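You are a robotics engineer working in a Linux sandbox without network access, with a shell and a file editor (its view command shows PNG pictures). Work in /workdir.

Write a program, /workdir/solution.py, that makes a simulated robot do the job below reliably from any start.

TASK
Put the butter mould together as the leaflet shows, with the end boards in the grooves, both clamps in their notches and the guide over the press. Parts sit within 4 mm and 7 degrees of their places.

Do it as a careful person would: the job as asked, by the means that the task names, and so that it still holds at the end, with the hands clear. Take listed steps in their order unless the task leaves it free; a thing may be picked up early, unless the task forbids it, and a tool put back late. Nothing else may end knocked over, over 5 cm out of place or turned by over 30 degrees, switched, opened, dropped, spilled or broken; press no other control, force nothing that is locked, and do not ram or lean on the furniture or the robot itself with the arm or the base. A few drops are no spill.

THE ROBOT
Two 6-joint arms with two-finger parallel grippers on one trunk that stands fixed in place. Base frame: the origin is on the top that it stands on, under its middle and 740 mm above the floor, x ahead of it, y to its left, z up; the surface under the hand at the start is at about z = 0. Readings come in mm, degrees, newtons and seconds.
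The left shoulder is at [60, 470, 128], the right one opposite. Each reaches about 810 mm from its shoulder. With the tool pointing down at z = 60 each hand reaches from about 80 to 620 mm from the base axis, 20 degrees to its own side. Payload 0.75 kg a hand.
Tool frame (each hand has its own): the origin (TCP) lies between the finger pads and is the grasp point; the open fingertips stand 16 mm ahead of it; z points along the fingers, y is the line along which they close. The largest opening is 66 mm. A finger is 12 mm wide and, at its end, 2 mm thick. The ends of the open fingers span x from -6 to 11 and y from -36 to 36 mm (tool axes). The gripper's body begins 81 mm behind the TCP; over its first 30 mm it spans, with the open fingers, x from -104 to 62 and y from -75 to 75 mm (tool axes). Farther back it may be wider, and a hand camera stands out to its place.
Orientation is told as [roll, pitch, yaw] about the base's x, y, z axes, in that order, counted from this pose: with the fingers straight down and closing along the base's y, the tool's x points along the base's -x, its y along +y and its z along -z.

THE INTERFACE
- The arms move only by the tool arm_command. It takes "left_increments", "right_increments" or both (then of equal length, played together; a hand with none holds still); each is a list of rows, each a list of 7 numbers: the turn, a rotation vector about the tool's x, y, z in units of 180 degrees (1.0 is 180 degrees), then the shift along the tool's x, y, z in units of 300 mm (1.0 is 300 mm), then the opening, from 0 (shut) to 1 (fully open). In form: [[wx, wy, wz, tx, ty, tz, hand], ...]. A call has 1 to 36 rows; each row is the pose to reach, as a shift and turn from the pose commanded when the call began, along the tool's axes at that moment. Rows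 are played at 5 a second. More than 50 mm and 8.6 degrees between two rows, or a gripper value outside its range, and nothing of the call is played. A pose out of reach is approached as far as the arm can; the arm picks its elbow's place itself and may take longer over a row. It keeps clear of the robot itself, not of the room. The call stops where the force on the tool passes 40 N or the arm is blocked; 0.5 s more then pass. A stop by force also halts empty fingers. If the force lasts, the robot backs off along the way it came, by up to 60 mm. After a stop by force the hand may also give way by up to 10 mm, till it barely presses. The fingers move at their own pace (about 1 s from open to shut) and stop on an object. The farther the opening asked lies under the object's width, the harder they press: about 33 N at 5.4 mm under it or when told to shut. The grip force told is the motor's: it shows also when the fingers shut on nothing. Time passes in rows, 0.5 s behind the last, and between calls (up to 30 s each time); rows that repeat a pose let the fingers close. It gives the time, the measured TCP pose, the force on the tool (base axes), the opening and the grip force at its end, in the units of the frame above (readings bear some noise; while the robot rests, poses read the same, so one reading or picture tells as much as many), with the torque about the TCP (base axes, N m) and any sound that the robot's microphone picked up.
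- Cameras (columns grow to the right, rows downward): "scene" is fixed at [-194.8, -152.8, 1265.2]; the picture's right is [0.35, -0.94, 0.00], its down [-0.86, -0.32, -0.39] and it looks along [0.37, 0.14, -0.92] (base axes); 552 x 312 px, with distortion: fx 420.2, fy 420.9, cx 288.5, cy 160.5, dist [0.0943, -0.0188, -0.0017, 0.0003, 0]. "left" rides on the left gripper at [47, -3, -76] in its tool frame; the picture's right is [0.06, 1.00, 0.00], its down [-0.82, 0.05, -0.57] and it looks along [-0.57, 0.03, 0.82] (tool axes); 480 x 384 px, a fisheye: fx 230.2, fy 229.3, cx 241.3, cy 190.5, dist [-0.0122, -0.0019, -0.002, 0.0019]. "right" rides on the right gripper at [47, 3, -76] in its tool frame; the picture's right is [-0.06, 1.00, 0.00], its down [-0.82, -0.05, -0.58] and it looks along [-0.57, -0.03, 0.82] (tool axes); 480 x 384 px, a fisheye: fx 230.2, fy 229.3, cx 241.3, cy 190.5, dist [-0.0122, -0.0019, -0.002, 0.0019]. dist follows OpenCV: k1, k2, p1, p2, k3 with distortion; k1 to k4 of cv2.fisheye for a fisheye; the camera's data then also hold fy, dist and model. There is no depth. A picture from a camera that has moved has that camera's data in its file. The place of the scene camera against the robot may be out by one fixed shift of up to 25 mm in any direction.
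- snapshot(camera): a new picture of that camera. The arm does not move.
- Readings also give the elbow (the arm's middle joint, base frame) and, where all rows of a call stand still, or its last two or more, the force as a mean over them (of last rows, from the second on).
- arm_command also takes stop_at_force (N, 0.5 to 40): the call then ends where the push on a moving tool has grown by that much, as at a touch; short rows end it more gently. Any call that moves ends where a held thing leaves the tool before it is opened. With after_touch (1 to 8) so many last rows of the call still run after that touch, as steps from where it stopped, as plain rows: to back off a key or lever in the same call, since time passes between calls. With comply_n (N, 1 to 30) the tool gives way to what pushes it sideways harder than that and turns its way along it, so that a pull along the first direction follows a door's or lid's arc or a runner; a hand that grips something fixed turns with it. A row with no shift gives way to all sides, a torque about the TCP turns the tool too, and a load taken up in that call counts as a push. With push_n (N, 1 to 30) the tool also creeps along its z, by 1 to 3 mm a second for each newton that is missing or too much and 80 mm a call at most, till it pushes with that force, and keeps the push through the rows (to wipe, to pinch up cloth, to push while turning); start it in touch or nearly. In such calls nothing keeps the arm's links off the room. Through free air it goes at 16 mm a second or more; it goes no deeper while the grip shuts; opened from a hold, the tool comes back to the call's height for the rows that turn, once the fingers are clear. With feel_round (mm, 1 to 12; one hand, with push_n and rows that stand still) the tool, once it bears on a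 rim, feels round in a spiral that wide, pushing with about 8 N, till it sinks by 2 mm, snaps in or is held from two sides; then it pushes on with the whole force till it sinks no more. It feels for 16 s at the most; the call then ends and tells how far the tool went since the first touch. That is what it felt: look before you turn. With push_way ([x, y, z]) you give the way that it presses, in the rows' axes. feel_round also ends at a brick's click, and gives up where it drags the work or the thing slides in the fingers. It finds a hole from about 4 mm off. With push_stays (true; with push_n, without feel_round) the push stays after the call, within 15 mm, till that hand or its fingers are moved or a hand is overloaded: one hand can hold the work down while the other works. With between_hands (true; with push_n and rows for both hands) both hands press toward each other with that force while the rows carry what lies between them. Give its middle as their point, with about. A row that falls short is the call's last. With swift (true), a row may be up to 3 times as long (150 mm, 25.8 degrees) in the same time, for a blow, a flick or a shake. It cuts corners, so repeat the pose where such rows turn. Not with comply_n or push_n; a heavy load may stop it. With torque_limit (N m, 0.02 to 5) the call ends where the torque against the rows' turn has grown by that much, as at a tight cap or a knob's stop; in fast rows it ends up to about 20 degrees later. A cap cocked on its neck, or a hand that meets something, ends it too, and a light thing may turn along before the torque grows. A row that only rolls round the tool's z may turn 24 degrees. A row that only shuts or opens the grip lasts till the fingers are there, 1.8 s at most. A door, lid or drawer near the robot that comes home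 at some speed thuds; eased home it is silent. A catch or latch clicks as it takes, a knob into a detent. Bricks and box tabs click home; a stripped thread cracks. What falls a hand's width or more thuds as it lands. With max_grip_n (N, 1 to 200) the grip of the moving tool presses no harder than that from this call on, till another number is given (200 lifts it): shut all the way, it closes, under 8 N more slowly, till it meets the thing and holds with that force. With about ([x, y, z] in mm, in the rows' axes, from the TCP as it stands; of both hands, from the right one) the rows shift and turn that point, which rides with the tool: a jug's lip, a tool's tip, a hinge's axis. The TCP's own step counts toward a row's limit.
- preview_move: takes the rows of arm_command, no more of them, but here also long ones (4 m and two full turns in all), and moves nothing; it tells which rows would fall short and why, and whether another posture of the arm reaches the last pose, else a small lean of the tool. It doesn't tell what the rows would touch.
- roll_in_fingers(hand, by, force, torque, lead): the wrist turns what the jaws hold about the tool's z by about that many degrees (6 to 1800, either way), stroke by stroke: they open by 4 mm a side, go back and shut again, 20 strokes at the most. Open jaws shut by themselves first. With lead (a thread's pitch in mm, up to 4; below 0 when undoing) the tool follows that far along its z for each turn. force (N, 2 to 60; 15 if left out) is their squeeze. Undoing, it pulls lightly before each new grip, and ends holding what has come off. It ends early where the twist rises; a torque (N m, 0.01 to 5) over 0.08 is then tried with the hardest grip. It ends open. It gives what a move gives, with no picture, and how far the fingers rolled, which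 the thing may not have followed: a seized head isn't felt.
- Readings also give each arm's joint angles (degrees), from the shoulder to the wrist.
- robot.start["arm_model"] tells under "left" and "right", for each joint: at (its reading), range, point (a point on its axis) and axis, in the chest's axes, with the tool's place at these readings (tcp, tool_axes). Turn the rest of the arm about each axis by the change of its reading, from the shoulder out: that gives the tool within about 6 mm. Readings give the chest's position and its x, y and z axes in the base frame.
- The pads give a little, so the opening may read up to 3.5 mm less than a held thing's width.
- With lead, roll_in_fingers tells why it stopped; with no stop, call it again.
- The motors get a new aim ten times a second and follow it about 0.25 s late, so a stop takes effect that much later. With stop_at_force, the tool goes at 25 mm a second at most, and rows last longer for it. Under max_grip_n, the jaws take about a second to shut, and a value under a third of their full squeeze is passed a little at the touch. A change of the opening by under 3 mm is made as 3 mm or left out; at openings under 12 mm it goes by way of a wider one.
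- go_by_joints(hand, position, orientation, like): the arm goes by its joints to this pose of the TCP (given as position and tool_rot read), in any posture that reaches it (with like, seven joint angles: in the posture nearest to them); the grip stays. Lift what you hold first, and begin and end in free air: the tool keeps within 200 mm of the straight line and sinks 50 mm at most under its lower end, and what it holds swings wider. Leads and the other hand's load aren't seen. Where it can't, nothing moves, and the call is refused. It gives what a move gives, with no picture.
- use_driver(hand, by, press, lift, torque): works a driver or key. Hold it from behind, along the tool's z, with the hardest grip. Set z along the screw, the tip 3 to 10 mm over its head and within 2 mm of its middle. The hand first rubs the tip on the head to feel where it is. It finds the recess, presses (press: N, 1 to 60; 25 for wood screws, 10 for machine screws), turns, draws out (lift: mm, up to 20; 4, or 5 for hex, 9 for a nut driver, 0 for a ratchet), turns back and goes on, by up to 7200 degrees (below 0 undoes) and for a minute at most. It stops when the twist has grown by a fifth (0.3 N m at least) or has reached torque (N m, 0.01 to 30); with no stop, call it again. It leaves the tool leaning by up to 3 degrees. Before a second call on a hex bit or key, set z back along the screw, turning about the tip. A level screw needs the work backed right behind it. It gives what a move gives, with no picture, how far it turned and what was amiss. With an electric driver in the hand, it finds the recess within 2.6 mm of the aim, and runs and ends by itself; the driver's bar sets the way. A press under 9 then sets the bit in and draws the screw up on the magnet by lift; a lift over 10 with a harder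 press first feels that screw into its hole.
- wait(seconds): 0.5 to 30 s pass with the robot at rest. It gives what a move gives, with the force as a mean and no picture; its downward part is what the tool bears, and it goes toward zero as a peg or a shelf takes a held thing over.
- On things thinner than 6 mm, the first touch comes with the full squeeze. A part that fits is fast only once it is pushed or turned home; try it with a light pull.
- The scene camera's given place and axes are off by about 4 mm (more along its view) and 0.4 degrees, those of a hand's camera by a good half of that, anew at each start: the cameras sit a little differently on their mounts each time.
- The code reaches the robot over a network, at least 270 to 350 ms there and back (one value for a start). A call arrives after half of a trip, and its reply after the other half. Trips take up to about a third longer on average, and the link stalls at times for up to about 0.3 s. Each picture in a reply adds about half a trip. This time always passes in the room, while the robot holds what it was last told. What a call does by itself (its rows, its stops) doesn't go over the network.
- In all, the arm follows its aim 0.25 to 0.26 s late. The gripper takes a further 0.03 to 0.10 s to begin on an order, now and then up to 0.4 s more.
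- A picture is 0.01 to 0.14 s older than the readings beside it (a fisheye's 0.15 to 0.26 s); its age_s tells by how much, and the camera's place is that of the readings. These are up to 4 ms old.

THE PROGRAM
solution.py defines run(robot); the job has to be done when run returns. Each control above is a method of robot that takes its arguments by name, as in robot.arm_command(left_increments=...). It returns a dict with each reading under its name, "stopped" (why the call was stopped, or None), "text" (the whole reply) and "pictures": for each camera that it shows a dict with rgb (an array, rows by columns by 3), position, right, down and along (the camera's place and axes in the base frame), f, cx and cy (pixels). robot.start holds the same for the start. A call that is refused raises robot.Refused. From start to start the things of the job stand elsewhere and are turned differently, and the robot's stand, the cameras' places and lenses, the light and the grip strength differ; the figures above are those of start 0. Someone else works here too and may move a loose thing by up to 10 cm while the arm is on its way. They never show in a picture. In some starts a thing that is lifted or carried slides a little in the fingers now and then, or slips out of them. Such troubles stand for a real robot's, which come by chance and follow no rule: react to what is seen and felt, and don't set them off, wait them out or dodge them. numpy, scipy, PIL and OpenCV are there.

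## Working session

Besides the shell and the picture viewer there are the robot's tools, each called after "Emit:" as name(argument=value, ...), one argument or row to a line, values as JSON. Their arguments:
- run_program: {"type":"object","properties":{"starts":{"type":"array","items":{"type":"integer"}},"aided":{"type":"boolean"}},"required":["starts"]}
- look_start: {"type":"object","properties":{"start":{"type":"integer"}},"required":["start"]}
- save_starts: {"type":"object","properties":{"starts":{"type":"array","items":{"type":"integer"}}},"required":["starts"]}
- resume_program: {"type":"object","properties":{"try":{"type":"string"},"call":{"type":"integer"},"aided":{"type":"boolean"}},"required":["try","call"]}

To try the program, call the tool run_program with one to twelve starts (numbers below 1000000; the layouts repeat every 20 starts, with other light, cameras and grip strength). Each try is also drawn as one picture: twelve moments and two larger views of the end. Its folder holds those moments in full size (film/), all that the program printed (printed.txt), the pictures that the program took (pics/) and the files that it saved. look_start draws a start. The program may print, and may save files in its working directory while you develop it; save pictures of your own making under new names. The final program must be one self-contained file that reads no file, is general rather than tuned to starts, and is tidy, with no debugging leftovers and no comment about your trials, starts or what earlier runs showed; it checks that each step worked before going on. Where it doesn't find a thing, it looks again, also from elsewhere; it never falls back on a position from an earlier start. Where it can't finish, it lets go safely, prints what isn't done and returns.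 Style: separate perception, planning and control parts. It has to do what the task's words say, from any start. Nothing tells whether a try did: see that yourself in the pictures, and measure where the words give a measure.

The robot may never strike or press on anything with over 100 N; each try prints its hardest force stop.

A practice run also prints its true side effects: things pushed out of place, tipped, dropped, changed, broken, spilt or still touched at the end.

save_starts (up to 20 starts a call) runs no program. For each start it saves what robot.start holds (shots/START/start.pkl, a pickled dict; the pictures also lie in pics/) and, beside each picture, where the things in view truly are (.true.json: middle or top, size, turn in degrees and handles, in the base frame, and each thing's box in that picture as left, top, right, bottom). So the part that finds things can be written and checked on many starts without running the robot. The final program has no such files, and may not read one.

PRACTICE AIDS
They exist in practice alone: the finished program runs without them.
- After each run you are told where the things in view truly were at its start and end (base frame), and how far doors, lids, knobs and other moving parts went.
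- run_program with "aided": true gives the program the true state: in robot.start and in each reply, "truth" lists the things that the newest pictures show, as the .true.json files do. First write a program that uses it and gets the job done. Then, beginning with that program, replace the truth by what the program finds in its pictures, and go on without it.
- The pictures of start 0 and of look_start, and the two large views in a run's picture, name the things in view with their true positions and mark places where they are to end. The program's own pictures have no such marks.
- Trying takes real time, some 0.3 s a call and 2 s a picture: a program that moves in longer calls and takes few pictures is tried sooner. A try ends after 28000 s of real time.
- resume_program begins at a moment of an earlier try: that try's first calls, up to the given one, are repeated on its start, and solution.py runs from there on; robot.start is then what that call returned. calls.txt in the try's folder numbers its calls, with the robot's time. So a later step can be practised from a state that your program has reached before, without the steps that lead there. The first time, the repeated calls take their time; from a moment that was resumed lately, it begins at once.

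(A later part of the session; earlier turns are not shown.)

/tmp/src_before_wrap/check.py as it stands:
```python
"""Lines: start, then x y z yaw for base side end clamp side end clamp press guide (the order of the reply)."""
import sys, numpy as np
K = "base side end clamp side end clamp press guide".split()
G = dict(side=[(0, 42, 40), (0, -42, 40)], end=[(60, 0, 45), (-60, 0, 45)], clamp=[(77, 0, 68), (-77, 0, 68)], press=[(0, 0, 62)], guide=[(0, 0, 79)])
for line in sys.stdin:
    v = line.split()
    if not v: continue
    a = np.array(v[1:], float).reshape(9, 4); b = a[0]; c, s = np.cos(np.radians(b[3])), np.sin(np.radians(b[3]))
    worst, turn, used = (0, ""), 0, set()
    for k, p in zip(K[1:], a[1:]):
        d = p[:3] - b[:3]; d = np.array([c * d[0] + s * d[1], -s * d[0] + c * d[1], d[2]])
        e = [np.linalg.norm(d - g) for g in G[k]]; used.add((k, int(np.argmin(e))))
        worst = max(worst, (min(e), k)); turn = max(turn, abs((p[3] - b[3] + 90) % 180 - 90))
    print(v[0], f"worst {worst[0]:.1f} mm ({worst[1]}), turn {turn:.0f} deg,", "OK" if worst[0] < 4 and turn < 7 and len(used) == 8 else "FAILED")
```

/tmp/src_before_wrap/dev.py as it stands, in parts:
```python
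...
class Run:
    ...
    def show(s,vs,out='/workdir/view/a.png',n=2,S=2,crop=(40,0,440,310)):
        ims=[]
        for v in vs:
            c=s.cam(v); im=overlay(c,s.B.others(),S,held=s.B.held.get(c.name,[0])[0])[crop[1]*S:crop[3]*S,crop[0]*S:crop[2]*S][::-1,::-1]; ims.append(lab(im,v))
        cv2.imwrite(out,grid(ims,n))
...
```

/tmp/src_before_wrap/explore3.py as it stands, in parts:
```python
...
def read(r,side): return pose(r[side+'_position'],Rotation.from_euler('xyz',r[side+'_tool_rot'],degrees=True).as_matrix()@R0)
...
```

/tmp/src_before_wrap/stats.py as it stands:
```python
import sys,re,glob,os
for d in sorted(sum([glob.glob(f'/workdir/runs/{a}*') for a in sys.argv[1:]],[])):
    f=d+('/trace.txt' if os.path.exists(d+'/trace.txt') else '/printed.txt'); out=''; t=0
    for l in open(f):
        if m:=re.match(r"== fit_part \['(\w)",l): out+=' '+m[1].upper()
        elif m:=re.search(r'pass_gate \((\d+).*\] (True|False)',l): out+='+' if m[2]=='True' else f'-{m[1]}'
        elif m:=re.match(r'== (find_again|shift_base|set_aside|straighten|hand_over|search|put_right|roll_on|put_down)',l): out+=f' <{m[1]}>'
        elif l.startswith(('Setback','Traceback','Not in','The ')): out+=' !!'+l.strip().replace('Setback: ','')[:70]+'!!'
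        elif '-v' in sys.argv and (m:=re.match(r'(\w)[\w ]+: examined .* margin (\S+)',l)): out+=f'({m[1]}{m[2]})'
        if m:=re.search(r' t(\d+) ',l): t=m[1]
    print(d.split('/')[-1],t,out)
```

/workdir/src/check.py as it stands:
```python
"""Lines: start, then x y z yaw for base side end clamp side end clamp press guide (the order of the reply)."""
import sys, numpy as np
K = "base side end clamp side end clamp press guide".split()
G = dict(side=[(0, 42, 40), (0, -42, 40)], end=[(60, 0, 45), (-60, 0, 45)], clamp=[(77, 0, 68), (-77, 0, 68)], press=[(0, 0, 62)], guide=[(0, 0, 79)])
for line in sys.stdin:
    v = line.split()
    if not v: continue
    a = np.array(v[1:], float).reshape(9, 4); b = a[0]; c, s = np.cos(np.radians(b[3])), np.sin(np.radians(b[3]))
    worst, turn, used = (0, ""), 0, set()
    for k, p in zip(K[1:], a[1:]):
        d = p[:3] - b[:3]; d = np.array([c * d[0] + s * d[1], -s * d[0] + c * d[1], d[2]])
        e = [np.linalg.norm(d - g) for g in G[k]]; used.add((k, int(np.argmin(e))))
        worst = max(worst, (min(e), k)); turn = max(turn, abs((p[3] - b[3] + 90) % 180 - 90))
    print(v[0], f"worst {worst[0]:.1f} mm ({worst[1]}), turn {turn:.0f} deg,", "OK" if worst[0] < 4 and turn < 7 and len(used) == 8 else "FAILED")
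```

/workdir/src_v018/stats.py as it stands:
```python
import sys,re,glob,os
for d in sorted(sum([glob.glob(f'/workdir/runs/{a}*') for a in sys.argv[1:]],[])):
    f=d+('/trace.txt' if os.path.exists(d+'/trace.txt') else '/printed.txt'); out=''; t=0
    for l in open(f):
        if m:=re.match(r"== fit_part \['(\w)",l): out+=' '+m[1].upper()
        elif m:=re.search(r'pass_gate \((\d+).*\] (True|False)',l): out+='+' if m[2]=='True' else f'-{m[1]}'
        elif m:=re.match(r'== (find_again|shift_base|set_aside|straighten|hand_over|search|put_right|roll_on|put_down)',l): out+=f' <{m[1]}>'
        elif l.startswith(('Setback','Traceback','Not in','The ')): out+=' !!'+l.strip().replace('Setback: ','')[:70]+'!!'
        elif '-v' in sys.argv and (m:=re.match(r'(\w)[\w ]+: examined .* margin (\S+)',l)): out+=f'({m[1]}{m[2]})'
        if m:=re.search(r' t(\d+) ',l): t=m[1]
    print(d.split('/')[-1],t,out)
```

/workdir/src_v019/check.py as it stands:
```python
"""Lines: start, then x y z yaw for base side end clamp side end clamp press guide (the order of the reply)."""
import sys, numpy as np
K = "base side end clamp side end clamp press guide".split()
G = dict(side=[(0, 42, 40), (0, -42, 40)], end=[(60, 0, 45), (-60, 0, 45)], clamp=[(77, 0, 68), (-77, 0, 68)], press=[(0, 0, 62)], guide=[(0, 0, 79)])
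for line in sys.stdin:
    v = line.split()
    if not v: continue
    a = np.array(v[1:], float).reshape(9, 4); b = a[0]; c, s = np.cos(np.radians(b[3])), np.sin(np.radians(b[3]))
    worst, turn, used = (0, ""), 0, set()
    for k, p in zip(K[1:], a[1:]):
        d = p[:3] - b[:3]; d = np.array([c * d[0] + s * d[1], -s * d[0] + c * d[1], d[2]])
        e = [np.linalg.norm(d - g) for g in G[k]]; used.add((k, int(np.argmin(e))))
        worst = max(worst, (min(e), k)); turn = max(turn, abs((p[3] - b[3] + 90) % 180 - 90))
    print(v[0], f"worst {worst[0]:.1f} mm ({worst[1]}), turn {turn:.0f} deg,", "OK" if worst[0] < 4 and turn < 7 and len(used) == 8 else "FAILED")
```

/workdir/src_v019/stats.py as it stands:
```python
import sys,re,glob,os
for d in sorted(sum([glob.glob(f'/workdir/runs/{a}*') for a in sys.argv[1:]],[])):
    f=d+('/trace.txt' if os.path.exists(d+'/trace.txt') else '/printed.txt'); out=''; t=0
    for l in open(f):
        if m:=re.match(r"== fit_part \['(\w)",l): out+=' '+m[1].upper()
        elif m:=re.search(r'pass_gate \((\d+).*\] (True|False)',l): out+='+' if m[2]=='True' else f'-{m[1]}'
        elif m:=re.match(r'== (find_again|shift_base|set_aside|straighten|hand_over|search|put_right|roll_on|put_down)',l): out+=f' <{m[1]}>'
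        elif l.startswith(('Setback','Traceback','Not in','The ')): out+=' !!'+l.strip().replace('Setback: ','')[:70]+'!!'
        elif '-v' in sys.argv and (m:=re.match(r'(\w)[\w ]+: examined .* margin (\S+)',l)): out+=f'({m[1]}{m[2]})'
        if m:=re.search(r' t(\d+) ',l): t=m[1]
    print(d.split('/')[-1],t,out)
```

```bash
cd /workdir; python3 src/check.py <<'E'
132 248 -47 23 -78 290 -37 63 102 260 -106 68 -77 264 -122 91 102 207 -56 63 -78 235 12 68 102 232 28 91 102 247 -47 85 102 248 -47 102 -78
133 236 12 23 -74 277 23 63 106 252 -47 68 106 258 -63 91 106 195 -1 63 -74 218 68 68 106 214 84 91 106 236 11 85 -74 236 12 102 107
134 242 -23 23 89 199 -23 63 -91 240 -83 68 -91 242 53 91 -91 283 -25 63 89 242 36 68 89 240 -101 91 89 241 -23 85 -91 242 -23 102 89
135 275 9 23 6 271 51 63 -174 215 3 68 6 199 1 91 -174 280 -33 63 6 336 15 68 -174 352 17 91 -174 276 9 85 -175 277 9 102 6
136 269 0 23 18 255 40 63 -162 212 -19 68 18 342 24 91 -161 282 -40 63 18 327 18 68 -161 195 -23 91 -161 270 0 85 -161 270 0 102 -162
137 278 -40 23 -92 235 -39 63 -92 276 -100 68 -92 279 37 91 -91 320 -41 63 89 280 21 68 88 275 -117 91 -92 278 -40 85 88 278 -39 102 -92
138 257 63 23 168 265 104 63 168 198 76 68 -12 332 47 91 -12 248 22 63 -12 316 51 68 -12 181 80 91 -12 258 63 85 -12 259 63 102 -12
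139 254 -19 23 -83 295 -14 63 97 260 -79 68 -83 263 -96 91 97 211 -24 63 -83 246 40 68 97 243 58 91 -83 252 -18 85 -83 253 -18 102 -83
140 241 -1 22 -1 241 41 62 179 180 -1 66 -1 317 -3 91 180 240 -43 62 -1 301 -3 67 179 163 0 89 -1 239 -2 84 -1 239 -1 101 179
141 249 6 23 -86 206 3 63 -86 253 -55 68 -86 254 -72 91 -86 291 8 63 94 245 65 68 94 243 82 91 -87 249 6 85 95 249 7 102 -86
142 242 -12 23 35 218 22 63 -145 193 -47 68 35 180 -57 91 -145 267 -47 63 36 291 23 68 -145 305 33 91 -144 241 -12 85 35 409 113 25 -157
143 251 -22 23 90 208 -21 63 -90 250 -82 68 -90 251 55 91 90 293 -21 63 90 250 39 68 90 250 -98 91 -90 252 -21 85 89 251 -21 102 89
E
python3 src/stats.py 021 -v; grep -v '^    #' runs/021_start142/trace.txt | cut -c1-170 | sed -n '60,330p'
```

```text
132 worst 1.6 mm (side), turn 1 deg, OK
133 worst 2.2 mm (end), turn 1 deg, OK
134 worst 1.7 mm (clamp), turn 0 deg, OK
135 worst 2.0 mm (guide), turn 1 deg, OK
136 worst 1.1 mm (clamp), turn 1 deg, OK
137 worst 1.7 mm (clamp), turn 1 deg, OK
138 worst 2.0 mm (guide), turn 0 deg, OK
139 worst 2.2 mm (press), turn 0 deg, OK
140 worst 2.2 mm (press), turn 1 deg, OK
141 worst 1.2 mm (clamp), turn 1 deg, OK
142 worst 222.4 mm (guide), turn 12 deg, FAILED
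143 worst 1.4 mm (end), turn 1 deg, OK
021_start132 1077  <shift_base> S+(s9) S+(s9) E+(e7)(s7)(s-5)(s3)(s4) E+(e8)(s6)(s-0)(s3) C++(c0)(c2)(c14) C++(c3) P+(p5) G <hand_over>++(g-10)(g-19)(g-10)(g-12) <put_right> !!the part in the seat guide didn't sit right!!(e5)(e8)(c0)(c9)(p3)(c17) G <hand_over>++(g13)(e5)(e9)(c0)(c11)(p7)(g15)(c18) !!The mould is put together.!!
021_start133 783  <find_again> <shift_base> S+(s8) S+(s9) E+(e7)(s2)(s-5)(s7)(s2)(s4) E+(e8)(s7)(s7) C++(c2)(c12) C++(c7) P+(p4) G++(g16)(e18)(e-0)(c11)(c-5)(p4)(g26)(e6)(c1)(c1) !!The mould is put together.!!
021_start134 760  <shift_base> S+(s9) S+(s8) E+(e9)(s-0)(s8)(s1) E+(e10)(s6)(s6) C++(c1)(c-3)(c4)(c6) C++(c1)(c9) P+(p1)(p5) G++(g13)(e6)(e10)(c1)(c4)(p8)(g14)(c5) !!The mould is put together.!!
021_start135 711  <shift_base> S+(s-1)(s6) S+(s9) E+(e8)(s5)(s6) E+(e11)(s1)(s9)(s7) C++(c2)(c7) C++(c0)(c12) P+(p2)(p3) G++(g10)(e3)(e11)(c8)(c16)(p8)(g13) !!The mould is put together.!!
021_start136 800  <shift_base> S+(s3) S+(s10) E+(e6)(s2)(s9)(s9) E+(e9)(s6)(s10) C !!there is no way to take the clamp 1!!(s9)(s2)(e3)(e10)(s7) C <hand_over>++(c3) C++(c-0)(c15) P+(p6) G++(g12)(e5)(e1)(c11)(c17)(p6)(g11)(e6) !!The mould is put together.!!
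021_start137 715  S+(s9) S+(s12) E+(e6)(s-4)(s6)(s4)(s1)(s0) E+(e9)(s3)(s7) C++(c-1)(c-2)(c11) C++(c0)(c5) P+(p7) G++(g16)(e4)(e12)(c-2)(c11)(p7)(g16)(c13) !!The mould is put together.!!
021_start138 679  <shift_base> S+(s8) S+(s10) E+(e10)(s7)(s12) E+(e8)(s6)(s6) C++(c5) C++(c6) P+(p3) G++(g10)(e5)(e12)(c6)(c9)(p5)(g15) !!The mould is put together.!!
021_start139 878  <shift_base> <shift_base> S+(s8) S-9+(s10) E+(e7)(s6)(s-7)(s1)(s0)(s2) E+(e10)(s8)(s2)(s2) C++(c0)(c-1)(c15) C++(c0)(c10) P+(p4) G++(g14)(e3)(e11)(c1)(c11)(p5)(g15)(c15) !!The mould is put together.!!
021_start140 783  <shift_base> S+(s10) S-9-9+(s10) E+(e7)(s4)(s14) E+(e9)(s7)(s9) C++(c1)(c10) C++(c-0)(c11) P+(p2)(p12) G++(g11)(e10)(e7)(c9)(c5)(p8)(g10) !!The mould is put together.!!
021_start141 826  S+(s6) S+(s11) E+(e-3)(s-2)(s2)(e13)(s-1)(s12)(s2)(s1) E+(e-1)(s2)(s2)(e5)(s1)(s11) C++(c-1)(c9) C++(c4) P+(p7) G <find_again>++(g8)(e18)(e3)(c10)(c2)(p5)(g15)(c18) !!The mould is put together.!!
021_start142 2498  <shift_base> S+(s6) S+(s8) E+(e7)(s1)(s10)(s3) E+(e9)(s6)(s11) C++(c1)(c1)(c12) C++(c-1)(c11) P+(p3) G !!the right hand's fingers don't get round the part!!(e6)(e7)(c1)(c-6)(p5)(c12)(c-4)(c-10) <put_right> <set_aside> <put_down> !!the part in the seat clamp +x didn't sit right!!(s2)(s2)(e7)(e11)(c1)(s-7)(s2)(c13)(s7) C++(c5) P+(p4) G++(g12)(e4)(e9)(c-1)(c2)(p4)(g15)(c11)(c-8)(c-1) <put_right> <set_aside> <put_down> <set_aside> <find_again> !!the press can't be found!! <find_again> !!the press can't be found!! <find_again>(e7)(e8)(c1)(c-1)(c13)(c-6)(c0) <put_right> !!the part in the seat clamp +x didn't sit right!!(s6)(s-3)(e7)(e10)(c1)(s5)(c11)(s-3) C++(c4) P !!the press is no longer under the hand!!(e7)(e11)(c-1)(c16)(c10) P <find_again> !!the press can't be found!! <find_again> !!the press can't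 be found!!
021_start143 782  <shift_base> S+(s9) S+(s5) E+(e8)(s5)(s7) E+(e9)(s6)(s6) C++(c6) C++(c2)(c13) P+(p0)(p6) G+-12+(g12)(e7)(e11)(c-3)(c4)(p3)(g12)(c14) !!The mould is put together.!!
  #105 v27 t277 r 1.1s d[ 0.3  0.1 -0.2]   |base <0.85>  |end 1 <0.87>  hold [-6.9  0.  51.4] [-0.5 -6.   0.2]
   -- pass_gate (65.0,) [0. 0.] True off [ 1.3  0.6 58.2] ends [ 1.3  0.6 58.2] [ 1.3  0.6 58.3]
  #107 v28 t281 r 1.1s d[-0.1 -0.1  0.1]   |base <0.86>  |end 1 <0.90>  hold [-7.   0.  51.4] [-0.4 -5.9  0.2]
  #109 v29 t284 r 1.2s d[ 0.1  0.1 -0.3]   |base <0.86>  |end 1 <0.87>  hold [-6.9  0.  51.3] [-0.4 -6.1  0.3]
  #111 v30 t288 r 0.9s d[-0.2  0.2  0.3]   |base <0.86>  |end 1 <0.90>  hold [-6.9  0.  51.4] [-0.4 -6.1  0.3]
   -- sink (12.0,)  True off [-0.3 -0.5 10.6] ends [-0.3 -0.3 10.5] [-0.3 -0.8 10.7]
   -- descend (11.0,)  True off [-0.3 -0.5 10.6] ends [-0.3 -0.3 10.5] [-0.3 -0.8 10.7]
  #118 v31 t300 r 1.1s d[ 0.2 -0.4  0. ]   |base <0.91> 
end 1: examined q0.99 margin 7
side 1: examined q0.83 margin 1
side 2: examined q0.96 margin 10
  #120 v32 t307 r 1.4s d[-1.1  0.8  0.3]   |base <0.93> 
side 1: examined q0.89 margin 3
== fit_part ['end']
  #122 v33 t317 r 0.6s d[ 1.4  1.2 -0.4]   |end 2 <0.99> 
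== take ['end 2']
  #124 v34 t320 r 0.4s d[0.3 0.1 0.1]   |end 2 <0.92> 
  #130 v35 t331 r 0.3s d[ 0.2 -0.1  0.2]   |end 2 <0.83>  hold [ 2.  -0.1 51.4] [  -0.3  -12.1 -179.8]
  #133 v36 t342 r 1.2s d[0.1 1.2 0.5]   |base <0.92>  |end 2 <0.93>  hold [ 2.2 -0.1 54. ] [  -0.1  -12.9 -179.8]
  #135 v37 t346 r 0.8s d[-0.  -0.2 -0.1]   |base <0.88>  |end 2 <0.86>  hold [ 2.1 -0.1 54.3] [   0.   -13.2 -179.8]
  #138 v38 t350 r 1.1s d[ 0.1 -0.1 -0. ]   |base <0.90>  |end 2 <0.88>  hold [ 2.3 -0.1 54.5] [   0.1  -13.  -179.8]
   -- line_up (65.0,)  None off [-0.3 -0.3 66.9] ends [-0.3 -0.4 67. ] [-0.3 -0.1 66.7]
   -- sink (60.0,)  True off [-0.3  0.2 59.6] ends [-0.3 -0.1 59.6] [-0.3  0.4 59.6]
  #141 v39 t355 r 1.1s d[-0.1 -0.1  0.1]   |base <0.88>  |end 2 <0.85>  hold [ 2.2 -0.1 54.4] [   0.1  -13.1 -179.8]
   -- pass_gate (65.0,) [0. 0.] True off [-0.2  0.  59.8] ends [-0.2 -0.2 59.8] [-0.2  0.2 59.9]
  #143 v40 t359 r 1.2s d[-0.1 -0.1  0.1]   |base <0.85>  |end 2 <0.84>  hold [ 2.2 -0.1 54.4] [   0.1  -13.2 -179.8]
  #145 v41 t363 r 1.1s d[ 0.2 -0.1 -0.2]   |base <0.86>  |end 2 <0.88>  hold [ 2.2 -0.1 54.4] [   0.1  -13.1 -179.8]
  #147 v42 t367 r 1.1s d[-0.2 -0.1 -0.1]   |base <0.82>  |end 2 <0.90>  hold [ 2.3 -0.1 54.4] [   0.1  -13.  -179.8]
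  #149 v43 t370 r 1.0s d[0.1 0.1 0. ]   |base <0.81>  |end 2 <0.93>  hold [ 2.3 -0.1 54.5] [   0.1  -13.  -179.8]
   -- sink (12.0,)  True off [ 0.6 -0.6 10.1] ends [ 0.6 -0.5 10. ] [ 0.6 -0.8 10.2]
   -- descend (11.0,)  True off [ 0.6 -0.6 10.1] ends [ 0.6 -0.5 10. ] [ 0.6 -0.8 10.2]
  #155 v44 t381 r 0.8s d[-0.2 -0.2  0.6]   |base <0.92> 
end 2: examined q0.98 margin 9
side 1: examined q0.86 margin 6
side 2: examined q0.95 margin 11
== fit_part ['clamp']
  #157 v45 t391 r 0.3s d[ 0.9  0.7 -0.6]   |clamp 1 <0.98> 
== take ['clamp 1']
  #159 v46 t394 r 0.2s d[ 0.3 -0.1 -0.2]   |clamp 1 <0.98> 
  #164 v47 t403 r 0.2s d[-0.1 -0.1  0.1]   |clamp 1 <0.95>  hold [ 0.5  0.1 44.9] [-0.1  0.3  0.2]
  #166 v48 t411 r 0.7s d[ 0.1 -0.4 -0.3]   |base <0.95>  |clamp 1 <0.96>  hold [ 0.5  0.1 44.9] [-0.1  0.4  0.1]
  #168 v49 t414 r 1.0s d[-0.3 -0.1 -0.1]   |base <0.94>  |clamp 1 <0.95>  hold [ 0.5  0.1 44.9] [-0.   0.4  0.1]
  #170 v50 t417 r 0.9s d[ 0.1  0.1 -0.2]   |base <0.94>  |clamp 1 <0.94>  hold [ 0.5  0.1 44.9] [-0.   0.3  0.1]
   -- line_up (28.0,)  None off [-0.7 -0.1 33.1] ends [-0.7  0.2 33.3] [-0.7 -0.5 32.9]
   -- sink (23.0,)  True off [-0.1  0.9 21.1] ends [-0.1  0.8 21.2] [-0.1  0.9 21. ]
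  #176 v51 t428 r 1.0s d[0.2 0.1 0.3]   |base <0.94>  |clamp 1 <0.94>  hold [ 0.5  0.1 44.9] [-0.   0.4  0.1]
   -- pass_gate (28.0,) [0. 0.] True off [ 0.2  0.6 21.5] ends [ 0.2  0.6 21.5] [ 0.2  0.6 21.4]
  #178 v52 t435 r 0.9s d[0.  0.2 0.2]   |base <0.91>  |clamp 1 <0.93>  hold [ 0.6  0.1 45. ] [0.  0.6 0.1]
  #180 v53 t438 r 0.8s d[ 0.3 -0.2 -0.9]   |base <0.92>  |clamp 1 <0.92>  hold [ 0.6  0.1 45.1] [0.  0.7 0.1]
   -- line_up (8.0,)  None off [ 0.5 -0.1 16.9] ends [ 0.5  0.1 16.5] [ 0.5 -0.4 17.2]
   -- sink (3.5,)  True off [ 1.1 -1.4  3.2] ends [ 1.1 -1.4  3.1] [ 1.1 -1.3  3.4]
   -- sink (3.0,)  True off [1.  4.8 1.8] ends [1.  4.1 2.2] [1.  5.5 1.4]
   -- sink (3.0,)  True off [2.1 1.1 3.6] ends [2.1 0.7 3.3] [2.1 1.5 3.9]
  #188 v54 t455 r 1.2s d[-0.2 -0.3  0.9]   |base <0.92>  |clamp 1 <0.87>  hold [ 0.6  0.1 45.1] [0.  0.5 0.1]
   -- pass_gate (8.0,) [0. 0.] True off [ 1.8 -0.5  4.5] ends [ 1.8 -0.7  4.1] [ 1.8 -0.4  4.9]
   -- sink (2.0,)  True off [ 1.7  0.  -1. ] ends [ 1.7  0.1 -1.1] [ 1.7 -0.  -1. ]
   -- descend (1.0,)  True off [ 1.7  0.  -1. ] ends [ 1.7  0.1 -1.1] [ 1.7 -0.  -1. ]
  #195 v55 t467 r 1.2s d[-0.2 -0.   0.5]   |base <0.92> 
clamp 1: examined q0.88 margin 1
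  #197 v56 t472 r 1.4s d[ 0.1  0.3 -0.3]   |base <0.89> 
clamp 1: examined q0.74 margin 1
  #200 v57 t485 l 1.2s d[ 0.  -0.3 -0.1]   |base <0.84> 
clamp 1: examined q0.81 margin 12
== fit_part ['clamp']
  #203 v58 t497 r 0.3s d[ 0.4  0.2 -0.6]   |clamp 2 <1.00> 
== take ['clamp 2']
  #205 v59 t499 r 0.2s d[-0.  -0.1 -0. ]   |clamp 2 <1.00> 
  #213 v60 t513 r 0.2s d[ 0.2  0.2 -0.4]   |clamp 2 <0.98>  hold [ 2.2  0.1 43.9] [ 0.3 12.1  0.1]
  #216 v61 t526 r 1.3s d[0.  1.  1.2]   |base <0.91>  |clamp 2 <0.98>  hold [ 1.8  0.1 44.3] [ 0.3 12.3  0.1]
  #218 v62 t530 r 1.2s d[-0.  -0.  -0.2]   |base <0.88>  |clamp 2 <0.97>  hold [ 1.8  0.  44.3] [ 0.3 12.3  0. ]
  #220 v63 t533 r 1.2s d[0.2 0.  0. ]   |base <0.91>  |clamp 2 <0.96>  hold [ 1.8  0.  44.3] [ 0.3 12.3  0. ]
   -- line_up (28.0,)  None off [ 0.3 -0.  36.1] ends [ 0.3  0.  36.3] [ 0.3 -0.  35.9]
   -- sink (23.0,)  True off [-1.7 -0.  23.8] ends [-1.7 -0.1 24. ] [-1.7  0.  23.7]
  #225 v64 t542 r 0.7s d[ 0.1  0.  -0.1]   |base <0.91>  |clamp 2 <0.96>  hold [ 1.8  0.  44.3] [ 0.2 12.3  0. ]
   -- pass_gate (28.0,) [0. 0.] True off [-1.6  0.1 23.6] ends [-1.6 -0.  23.7] [-1.6  0.2 23.6]
  #227 v65 t548 r 2.1s d[ 0.4  0.  -0.1]   |base <0.79>  |clamp 2 <0.90>  hold [ 1.7  0.1 44.4] [ 0.2 12.3  0.1]
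  #232 v66 t558 r 2.0s d[0.  0.1 0. ] CLAMP1  |base <0.78>  |clamp 2 <0.88>  hold [ 2.7  0.1 44.2] [-0.3 16.2  0.8]
  #237 v67 t568 r 1.0s d[ 0.  -0.5 -0.1]   |base <0.83>  |clamp 2 <0.88>  hold [ 3.4  0.1 43.7] [-0.2 16.1  0.5]
   -- line_up (8.0,)  None off [-0.   0.1 12.8] ends [-0.   0.2 13.1] [-0.   0.1 12.4]
   -- sink (3.5,)  True off [ 0.5 -0.1  4.2] ends [ 0.5 -0.4  4.1] [0.5 0.2 4.2]
   -- sink (3.0,)  True off [2.3 3.3 3.4] ends [2.3 3.4 3.7] [2.3 3.1 3.1]
   -- sink (3.0,)  True off [4.2 0.5 0.4] ends [4.2 0.9 0.6] [4.2 0.1 0.2]
  #244 v68 t583 r 1.8s d[-0.2  0.4 -0.1] SIDE1  |base <0.75>  |clamp 2 <0.86>  hold [ 3.1  0.  44.3] [-0.1 16.4  0.1]
   -- pass_gate (8.0,) [0. 0.] True off [ 4.4 -0.9 -0.4] ends [ 4.4 -0.4 -0.7] [ 4.4 -1.4 -0.1]
   -- sink (2.0,)  True off [ 4.4 -0.9 -0.4] ends [ 4.4 -0.4 -0.7] [ 4.4 -1.4 -0.1]
   -- descend (1.0,)  True off [ 4.4 -0.9 -0.4] ends [ 4.4 -0.4 -0.7] [ 4.4 -1.4 -0.1]
  #249 v69 t593 r 0.8s d[ 0.5 -0.3  0.5]   |base <0.88> 
clamp 2: examined q0.93 margin -1
  #251 v70 t599 r 1.4s d[-0.3 -0.7 -0.4]   |base <0.87> 
clamp 2: examined q0.88 margin 11
== fit_part ['press']
  #254 v71 t612 l 0.6s d[ 1.  -0.3  0.2]   |press <0.95> 
== take ['press']
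  #256 v72 t615 l 0.6s d[-0.2 -0.1 -0.5]   |press <0.93> 
  #260 v73 t624 l 0.5s d[-0.3 -0.2  0.2]   |press <0.84>  hold [ 2.8  1.8 92.1] [  -0.1   -5.9 -149.9]
  #262 v74 t630 l 1.1s d[-1.  -0.2  0.2]   |base <0.89>  |press <0.81>  hold [ 3.3  2.  91.8] [  -0.1   -6.3 -149.9]
  #264 v75 t634 l 1.3s d[ 0.2  0.2 -0.1]   |base <0.85>  |press <0.80>  hold [ 3.3  2.  91.7] [  -0.1   -6.3 -149.9]
  #266 v76 t638 l 1.6s d[0.  0.1 0. ]   |base <0.84>  |press <0.76>  hold [ 3.2  1.9 91.7] [  -0.2   -6.2 -149.9]
  #270 v77 t644 l 1.3s d[0.  0.2 0.2]   |base <0.85>  |press <0.77>  hold [ 3.2  1.9 91.6] [  -0.1   -6.1 -150. ]
   -- line_up (65.0,)  None off [-0.6  0.3 67. ] ends [-0.6  0.2 67.1] [-0.6  0.4 66.9]
   -- sink (60.0,)  True off [-0.1 -0.1 58.6] ends [-0.1 -0.1 58.6] [-0.1 -0.1 58.7]
  #273 v78 t650 l 1.3s d[ 0.1  0.1 -0.2]   |base <0.84>  |press <0.80>  hold [ 2.6  1.5 90.7] [  -0.7   -6.3 -149.9]
   -- pass_gate (65.0,) [0. 0.] True off [ 1.3 -0.6 59.3] ends [ 1.3 -0.5 59. ] [ 1.3 -0.6 59.7]
  #275 v79 t654 l 1.3s d[-0.   0.1 -0. ]   |base <0.84>  |press <0.74>  hold [ 2.8  1.6 90.9] [  -0.5   -6.  -149.9]
  #277 v80 t658 l 0.8s d[0.1 0.2 0.2]   |base <0.84>  |press <0.77>  hold [ 2.7  1.5 90.8] [  -1.4   -7.3 -149.6]
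  #279 v81 t662 l 1.2s d[ 0.2 -0.  -0.3]   |base <0.84>  |press <0.79>  hold [ 2.4  1.4 90.7] [  -0.5   -7.6 -150.3]
  #281 v82 t666 l 1.3s d[-0.2 -0.2 -0.1]   |base <0.84>  |press <0.73>  hold [ 2.4  1.4 90.9] [  -0.4   -7.6 -150.2]
   -- sink (3.5,)  True off [0.8 0.1 3.2] ends [0.8 0.1 3.1] [0.8 0.2 3.3]
   -- descend (2.5,)  True off [0.8 0.1 3.2] ends [0.8 0.1 3.1] [0.8 0.2 3.3]
  #287 v83 t677 l 1.2s d[0.3 0.1 0.7]   |base <0.84> 
press: examined q0.71 margin 3
== fit_part ['guide']
  #290 v84 t693 r 0.5s d[0.9 0.4 0.1]   |guide <0.89> 
== take ['guide']
  #292 v85 t696 r 0.4s d[ 0.1 -0.3  0.3]   |guide <0.88> 
Setback: the right hand's fingers don't get round the part
  #301 v86 t721 r 2.3s d[-1.1  0.4 -0.5] CLAMP2  |base <0.71> 
end 1: examined q0.99 margin 6
end 2: examined q0.73 margin 7
clamp 1: examined q0.89 margin 1
clamp 2: examined q0.47 margin -6
press: examined q0.81 margin 5
  #304 v87 t735 l 2.1s d[0.2 0.5 0.1] SIDE1 CLAMP2  |base <0.70> 
clamp 1: examined q0.82 margin 12
clamp 2: examined q0.83 margin -4
  #307 v88 t749 r 1.7s d[-0.3  0.4 -0.1] CLAMP2  |base <0.77> 
clamp 2: examined q0.86 margin -10
== put_right ['clamp +x']
== set_aside ['press']
  #309 v89 t755 r 2.8s d[-0.2 -0.1  0.4] CLAMP2 GUIDE  |press <0.59> 
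== find press right #309 False 1s 
== take ['press']
  #311 v90 t761 r 2.7s d[ 0.2  0.  -0.3] CLAMP2 GUIDE  |press <0.65> 
  #316 v91 t774 r 1.9s d[-0.   0.1  0.2] CLAMP2  |press <0.73>  hold [-0.4 -0.  89.3] [ 0.6 -0.  -0.5]
== put_down []
  #318 v92 t784 r 1.8s d[-0.2 -0.6  0.1] CLAMP2  |press <0.85>  hold [-0.5  0.  89.7] [0.3 2.2 0.4]
  #320 v93 t790 r 1.2s d[ 0.3 -0.1 -0.1] SIDE1  |press <0.86>  hold [-0.4  0.  89.6] [0.3 2.2 0.4]
  #326 v94 t801 r 0.6s d[0.1 0.1 0.1]   |press <0.95> 
Setback: the part in the seat clamp +x didn't sit right
  #330 v95 t814 r 2.0s d[-0.3  0.  -0.5] CLAMP2  |base <0.84> 
side 1: examined q0.80 margin 2
side 2: examined q0.99 margin 2
end 1: examined q0.98 margin 7
end 2: examined q0.71 margin 11
clamp 1: examined q0.73 margin 1
  #333 v96 t830 l 2.0s d[ 0.3 -0.1  0.1] CLAMP2 SIDE1  |base <0.80> 
side 1: examined q0.74 margin -7
side 2: examined q0.70 margin 2
clamp 1: examined q0.81 margin 13
  #336 v97 t845 r 1.0s d[-0.3 -0.1  0.3]   |base <0.87> 
side 1: examined q0.93 margin 7
== fit_part ['clamp']
  #339 v98 t859 l 2.2s d[ 0.2  0.1 -0.3] SIDE1  |clamp 2 <0.81> 
== take ['clamp 2']
  #341 v99 t863 l 0.7s d[ 0.1  0.  -0. ]   |clamp 2 <0.86> 
  #346 v100 t874 l 0.6s d[-0.3 -0.1  0.3]   |clamp 2 <0.94>  hold [ 1.3  0.  43.3] [  -0.1   -5.7 -180. ]
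  #348 v101 t878 l 0.8s d[ 0.2 -0.2  0.1]   |base <0.84>  |clamp 2 <0.95>  hold [ 1.2  0.1 43.5] [  -0.1   -5.5 -180. ]
  #350 v102 t881 l 1.1s d[-0.  -0.1 -0.3]   |base <0.90>  |clamp 2 <0.97>  hold [ 1.2  0.1 43.7] [  -0.1   -5.4 -180. ]
  #353 v103 t886 l 1.0s d[ 0.  -0.2  0. ]   |base <0.84>  |clamp 2 <0.98>  hold [ 1.2  0.1 43.8] [  -0.    -5.3 -180. ]
   -- line_up (28.0,)  None off [-0.7 -0.1 34.9] ends [-0.7 -0.2 35. ] [-0.7  0.1 34.8]
   -- sink (23.0,)  True off [-0.5 -0.6 23.8] ends [-0.5 -0.4 23.7] [-0.5 -0.7 23.8]
  #357 v104 t893 l 0.8s d[0.3 0.  0.1]   |base <0.89>  |clamp 2 <0.99>  hold [ 1.2  0.  43.5] [  -0.    -5.5 -180. ]
   -- pass_gate (28.0,) [0. 0.] True off [-1.1 -0.8 23.9] ends [-1.1 -0.5 23.6] [-1.2 -1.2 24.1]
  #359 v105 t900 l 1.0s d[ 0.1  0.2 -0.3]   |base <0.86>  |clamp 2 <0.93>  hold [ 1.1  0.  43.7] [  -0.    -5.3 -180. ]
  #361 v106 t903 l 1.4s d[ 0.2 -0.1  0.1]   |base <0.85>  |clamp 2 <0.94>  hold [ 1.1  0.  43.7] [  -0.    -5.2 -180. ]
   -- line_up (8.0,)  None off [ 0.6 -0.2 15.6] ends [ 0.6 -0.2 15.7] [ 0.6 -0.2 15.5]
   -- sink (3.5,)  True off [-0.4 -0.   4. ] ends [-0.4 -0.2  4.4] [-0.4  0.2  3.7]
   -- sink (3.0,)  True off [0.6 3.8 1.9] ends [0.6 4.  1.9] [0.6 3.7 1.9]
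   -- sink (3.0,)  True off [0.8 1.2 0.5] ends [0.8 1.2 0.4] [0.8 1.3 0.7]
  #369 v107 t921 l 1.1s d[ 0.1 -0.2  0.1]   |base <0.85>  |clamp 2 <0.92>  hold [ 1.   0.1 43.9] [  -0.    -5.  -179.9]
   -- pass_gate (8.0,) [0. 0.] True off [-0.4 -0.8  0.4] ends [-0.4 -0.8  0.3] [-0.4 -0.9  0.4]
   -- sink (2.0,)  True off [-0.4 -0.8  0.4] ends [-0.4 -0.8  0.3] [-0.4 -0.9  0.4]
   -- descend (1.0,)  True off [-0.4 -0.8  0.4] ends [-0.4 -0.8  0.3] [-0.4 -0.9  0.4]
  #374 v108 t929 l 1.6s d[-0.3  0.1  0. ]   |base <0.84> 
clamp 2: examined q0.87 margin 5
== fit_part ['press']
  #377 v109 t942 r 0.6s d[ 1.  -1.2  0.1]   |press <0.95> 
== take ['press']
  #379 v110 t946 r 0.6s d[-0.2  0.1 -0. ]   |press <0.93> 
  #384 v111 t956 r 0.6s d[ 0.3  0.4 -0.1]   |press <0.87>  hold [-1.3  0.1 90.4] [-0.2 -5.9  0.2]
  #386 v112 t963 r 1.4s d[-0.5  0.2 -0.1] SIDE1  |base <0.86>  |press <0.83>  hold [-1.3  0.1 90.2] [-0.2 -5.9  0.2]
  #388 v113 t967 r 0.9s d[0.  0.1 0.2]   |base <0.86>  |press <0.83>  hold [-1.2  0.1 90.1] [-0.2 -5.8  0.2]
  #390 v114 t970 r 0.9s d[-0.1  0.1  0.1]   |base <0.86>  |press <0.82>  hold [-1.2  0.1 90.1] [-0.2 -5.8  0.2]
   -- line_up (65.0,)  None off [ 0.5  0.  70.2] ends [ 0.5  0.2 70.4] [ 0.5 -0.2 70. ]
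   -- sink (60.0,)  True off [ 0.8  0.3 59.2] ends [ 0.8  0.3 59. ] [ 0.8  0.3 59.4]
  #394 v115 t977 r 1.1s d[ 0.  -0.2 -0.2]   |base <0.86>  |press <0.78>  hold [-1.   0.1 89.8] [-0.  -5.7  0.2]
   -- pass_gate (65.0,) [0. 0.] True off [ 0.7 -0.1 59.3] ends [ 0.7  0.1 58.9] [ 0.7 -0.3 59.6]
  #396 v116 t981 r 1.0s d[ 0.   0.1 -0.3]   |base <0.86>  |press <0.81>  hold [-1.5  0.1 90.6] [-0.1 -3.6  0.2]
  #398 v117 t984 r 1.2s d[-0.  -0.1  0.2]   |base <0.86>  |press <0.75>  hold [-1.3  0.1 90.5] [ 0.  -3.5  0.3]
  #400 v118 t988 r 1.3s d[-0.  -0.2 -0.1]   |base <0.86>  |press <0.73>  hold [-1.1  0.1 90.5] [ 0.1 -3.1  0.3]
  #402 v119 t992 r 1.3s d[-0.3 -0.  -0. ]   |base <0.86>  |press <0.71>  hold [-1.1  0.1 90.3] [ 0.2 -2.9  0.2]
   -- sink (3.5,)  True off [ 1.2 -0.7  4.1] ends [ 1.2 -0.5  3.7] [ 1.2 -0.9  4.4]
   -- descend (2.5,)  True off [ 1.2 -0.7  4.1] ends [ 1.2 -0.5  3.7] [ 1.2 -0.9  4.4]
  #409 v120 t1004 r 1.5s d[0.2 0.2 0.5] PRESS  |base <0.86> 
press: examined q0.60 margin 4
== fit_part ['guide']
  #411 v121 t1013 r 0.7s d[0.9 0.1 0.1]   |guide <0.90> 
== take ['guide']
  #413 v122 t1016 r 0.4s d[-0.1 -0.2  0.1]   |guide <0.89> 
  #420 v123 t1030 r 1.2s d[-0.  -0.  -0.1] CLAMP2  |guide <0.90>  hold [-1.4  0.2 26.5] [-0.1  0.3 -1.8]
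  #422 v124 t1037 r 2.2s d[-0.3 -0.2 -0.1] CLAMP2 PRESS  |base <0.69>  |guide <0.81>  hold [-1.4  0.3 26.4] [-0.4  0.5 -1.7]
  #424 v125 t1042 r 2.6s d[-0.4  0.1 -0.3] CLAMP2 PRESS  |base <0.66>  |guide <0.84>  hold [-1.4  0.3 26.4] [-0.3  0.4 -1.7]
  #426 v126 t1047 r 2.5s d[-0.1 -0.  -0. ] CLAMP2 PRESS  |base <0.62>  |guide <0.84>  hold [-1.4  0.3 26.5] [-0.2  0.4 -1.7]
   -- line_up (35.0,)  None off [-0.4  0.6 42.1] ends [-0.4  0.5 42.2] [-0.4  0.6 42. ]
   -- sink (30.0,)  True off [ 0.3  0.5 29.6] ends [ 0.3  0.3 29.7] [ 0.3  0.8 29.5]
  #430 v127 t1056 r 2.1s d[ 0.1 -0.1 -0. ] CLAMP2 PRESS  |base <0.60>  |guide <0.88>  hold [-1.4  0.3 26.5] [-0.5  0.4 -1.7]
   -- pass_gate (35.0,) [0. 0.] True off [ 0.1  0.6 29.6] ends [ 0.1  0.5 29.8] [ 0.1  0.8 29.5]
  #432 v128 t1060 r 2.2s d[-0.1 -0.  -0.1] END2 CLAMP2  |base <0.63>  |guide <0.92>  hold [-1.4  0.3 26.5] [-0.4  0.4 -1.8]
   -- line_up (12.0,)  None off [ 1.1  0.3 21.6] ends [ 1.1  0.5 21.6] [ 1.1  0.2 21.6]
   -- sink (7.0,)  True off [-0.1 -0.5  5.8] ends [-0.1 -0.5  5.7] [-0.1 -0.5  6. ]
  #440 v129 t1076 r 2.3s d[-0.1  0.1 -0. ] CLAMP2 PRESS  |base <0.62>  |guide <0.92>  hold [-1.3  0.3 26.4] [-0.5  0.6 -1.8]
   -- pass_gate (12.0,) [0. 0.] True off [ 0.1 -0.5  5.9] ends [ 0.1 -0.5  5.6] [ 0.1 -0.6  6.2]
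   -- sink (3.5,)  True off [-0.2 -0.8  1.9] ends [-0.2 -0.8  1.9] [-0.2 -0.9  1.8]
   -- descend (2.5,)  True off [-0.2 -0.8  1.9] ends [-0.2 -0.8  1.9] [-0.2 -0.9  1.8]
  #446 v130 t1088 r 2.5s d[-0.2 -0.2 -0. ] CLAMP2  |base <0.75> 
guide: examined q0.95 margin 12
  #448 v131 t1094 r 2.1s d[-0.  -0.5 -0.1] CLAMP2  |base <0.75> 
end 1: examined q0.94 margin 4
end 2: examined q0.77 margin 9
clamp 1: examined q0.87 margin -1
clamp 2: examined q0.46 margin 2
press: examined q0.65 margin 4
guide: examined q0.91 margin 15
  #451 v132 t1109 l 2.7s d[-0.1 -0.4 -0.1] SIDE1 CLAMP2  |base <0.69> 
clamp 1: examined q0.83 margin 11
clamp 2: examined q0.49 margin -8
  #454 v133 t1123 r 2.3s d[-0.3  0.1 -0.1] CLAMP2  |base <0.77> 
clamp 2: examined q0.42 margin -1
== put_right ['clamp +x']
== set_aside ['guide']
  #457 v134 t1138 l 2.0s d[-0.2  0.3 -0.2] CLAMP2  |guide <0.94> 
== take ['guide']
  #459 v135 t1143 l 2.2s d[ 0.2 -0.2  0.1] CLAMP2  |guide <0.94> 
  #464 v136 t1154 l 1.6s d[0.2 0.  0.2] CLAMP2  |guide <0.89>  hold [ 0.4  0.1 31.7] [   0.2    0.1 -179.7]
== put_down []
  #466 v137 t1163 l 0.9s d[ 0.7 -0.2  0.1] SIDE1  |guide <0.92>  hold [-0.   0.1 32.1] [   0.1    1.6 -174.8]
  #468 v138 t1167 l 0.4s d[-0.2 -0.3 -0.1]   |guide <0.93>  hold [-0.   0.1 32.1] [   0.2    1.6 -174.7]
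  #474 v139 t1178 l 0.5s d[0.4 0.3 0.2]   |guide <0.89> 
== set_aside ['press']
  #477 v140 t1191 r 2.3s d[0.6 0.  0.1] CLAMP2 PRESS  |press <0.54> 
== find press right #477 False 4s 
== find_again ['press']
== find press right #477 False 3s 
== find press scene #479 False 1s 
  #481 v141 t1214 r 3.2s d[-0.1 -0.1  0.7] CLAMP2 
== find press right #481 False 7s 
  #483 v142 t1229 r 0.3s d[ 0.6  0.2 -0.9]  
== find press right #483 False 1s 
  #485 v143 t1235 r 1.7s d[-0.5 -0.5 -0.2] CLAMP2 
== find press right #485 False 2s 
  #488 v144 t1246 l 1.4s d[-0.5 -1.1  0.1] END2 CLAMP2 
== find press left #488 False 2s 
  #490 v145 t1253 l 0.4s d[-0.8  0.3 -0.3]  
== find press left #490 True 1s q0.79 [ 207.  -450.    26.3] lean 112 
== confirm ['press']
  #493 v146 t1262 r 0.5s d[ 0.8 -0.1  0.5] PRESS  |press <0.05> 
== find press right #493 False 0s 
  #495 v147 t1268 r 1.7s d[ 0.2 -0.6 -0.1] CLAMP2 
== find press right #495 False 4s 
  #498 v148 t1285 l 1.8s d[ 0.2 -0.1 -0.4] SIDE1 CLAMP2 PRESS 
== find press left #498 False 2s 
  #501 v149 t1300 r 2.2s d[-0.3  0.1  0.5] CLAMP2 
  #504 v150 t1341 l 1.6s d[-0.2 -0.2  0.8] SIDE1 CLAMP2 PRESS 
== confirm ['press']
  #507 v151 t1382 r 2.8s d[-0.1  0.2 -0.2] CLAMP2  |press <0.70> 
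== find press right #507 False 4s 
  #509 v152 t1392 r 1.7s d[-0.6  0.  -0.4] CLAMP2 GUIDE 
Setback: the press can't be found
== find press scene #511 False 1s 
== find_again ['press']
== find press scene #512 False 1s 
```

View /workdir/runs/021_start142/film.png

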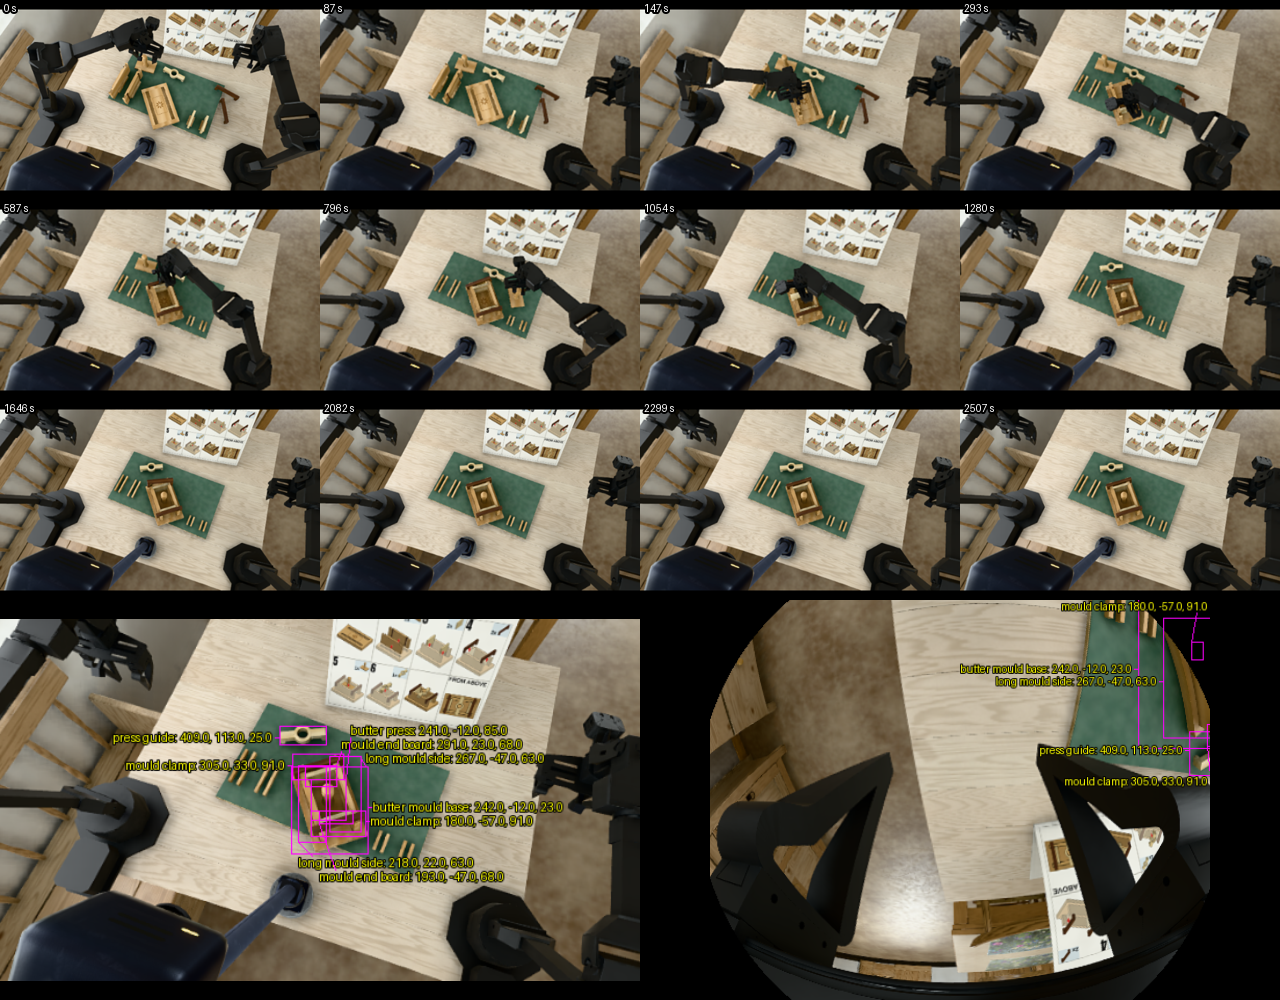

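```bash
cd /workdir; export OMP_NUM_THREADS=1; python3 - <<'E'
exec(open('src/dev.py').read())
R=Run('021_start142'); R.show([70,86,87,88,131,133],n=3,crop=(40,0,440,310))
E
sed -n '/== take \[.guide.\]/,/Setback/p' runs/021_start142/trace.txt | head -14
```

```text
== take ['guide']
    #291 r n1 at[414.8 -15.4  67.3] miss[ 2.  -1.5  0.6][-0.1 -0.2 -0. ] F[11.3 16.2 -0.1] w65.9
  #292 v85 t696 r 0.4s d[ 0.1 -0.3  0.3]   |guide <0.88> 
    #293 r n1 at[411.  -13.5  65. ] miss[-1.8  0.7  2. ][-0.1 -0.3  0.2] F[10.4 15.  -0.2] w65.9
    #294 r n4 at[421.4 -19.8  46.2] miss[ 8.2 -5.5  4.3][ 0.2 -0.3 -0.6] F[2.8 0.9 4.6] w65.5
    #295 r n2 at[420.3 -19.3  43.3] miss[ 7.1 -5.   1.5][ 0.1 -0.2 -0.8] F[ 1.4 -5.2  3.4] w65.4
    #296 r n2 at[420.2 -19.3  42.9] miss[ 7.  -5.   1.1][ 0.  -0.1 -0.8] F[ 3.1 -2.3  5.5] w65.2
    #297 r n2 at[420.1 -19.4  42.6] miss[ 6.9 -5.1  0.8][ 0.  -0.1 -0.8] F[ 1.8 -5.7  5.7] w65.2
Setback: the right hand's fingers don't get round the part
== take ['guide']
    #412 r n4 at[413.9 -12.4  62.5] miss[-0.  -0.4 -4.4][-0.2  0.3  0. ] F[13.6 17.1  1.4] w65.9
  #413 v122 t1016 r 0.4s d[-0.1 -0.2  0.1]   |guide <0.89> 
    #414 r n4 at[417.2 -10.9  57.9] miss[ 2.6  1.4 16.1][ 1.5 -1.   0.7] F[6.3 7.3 9. ] w65.7
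    #415 r n3 at[421.5 -22.8  29.7] miss[  6.8 -10.5 -12.1][-1.6  0.6 -0.7] F[ -7.5 -14.1   2.5] w65.9
```

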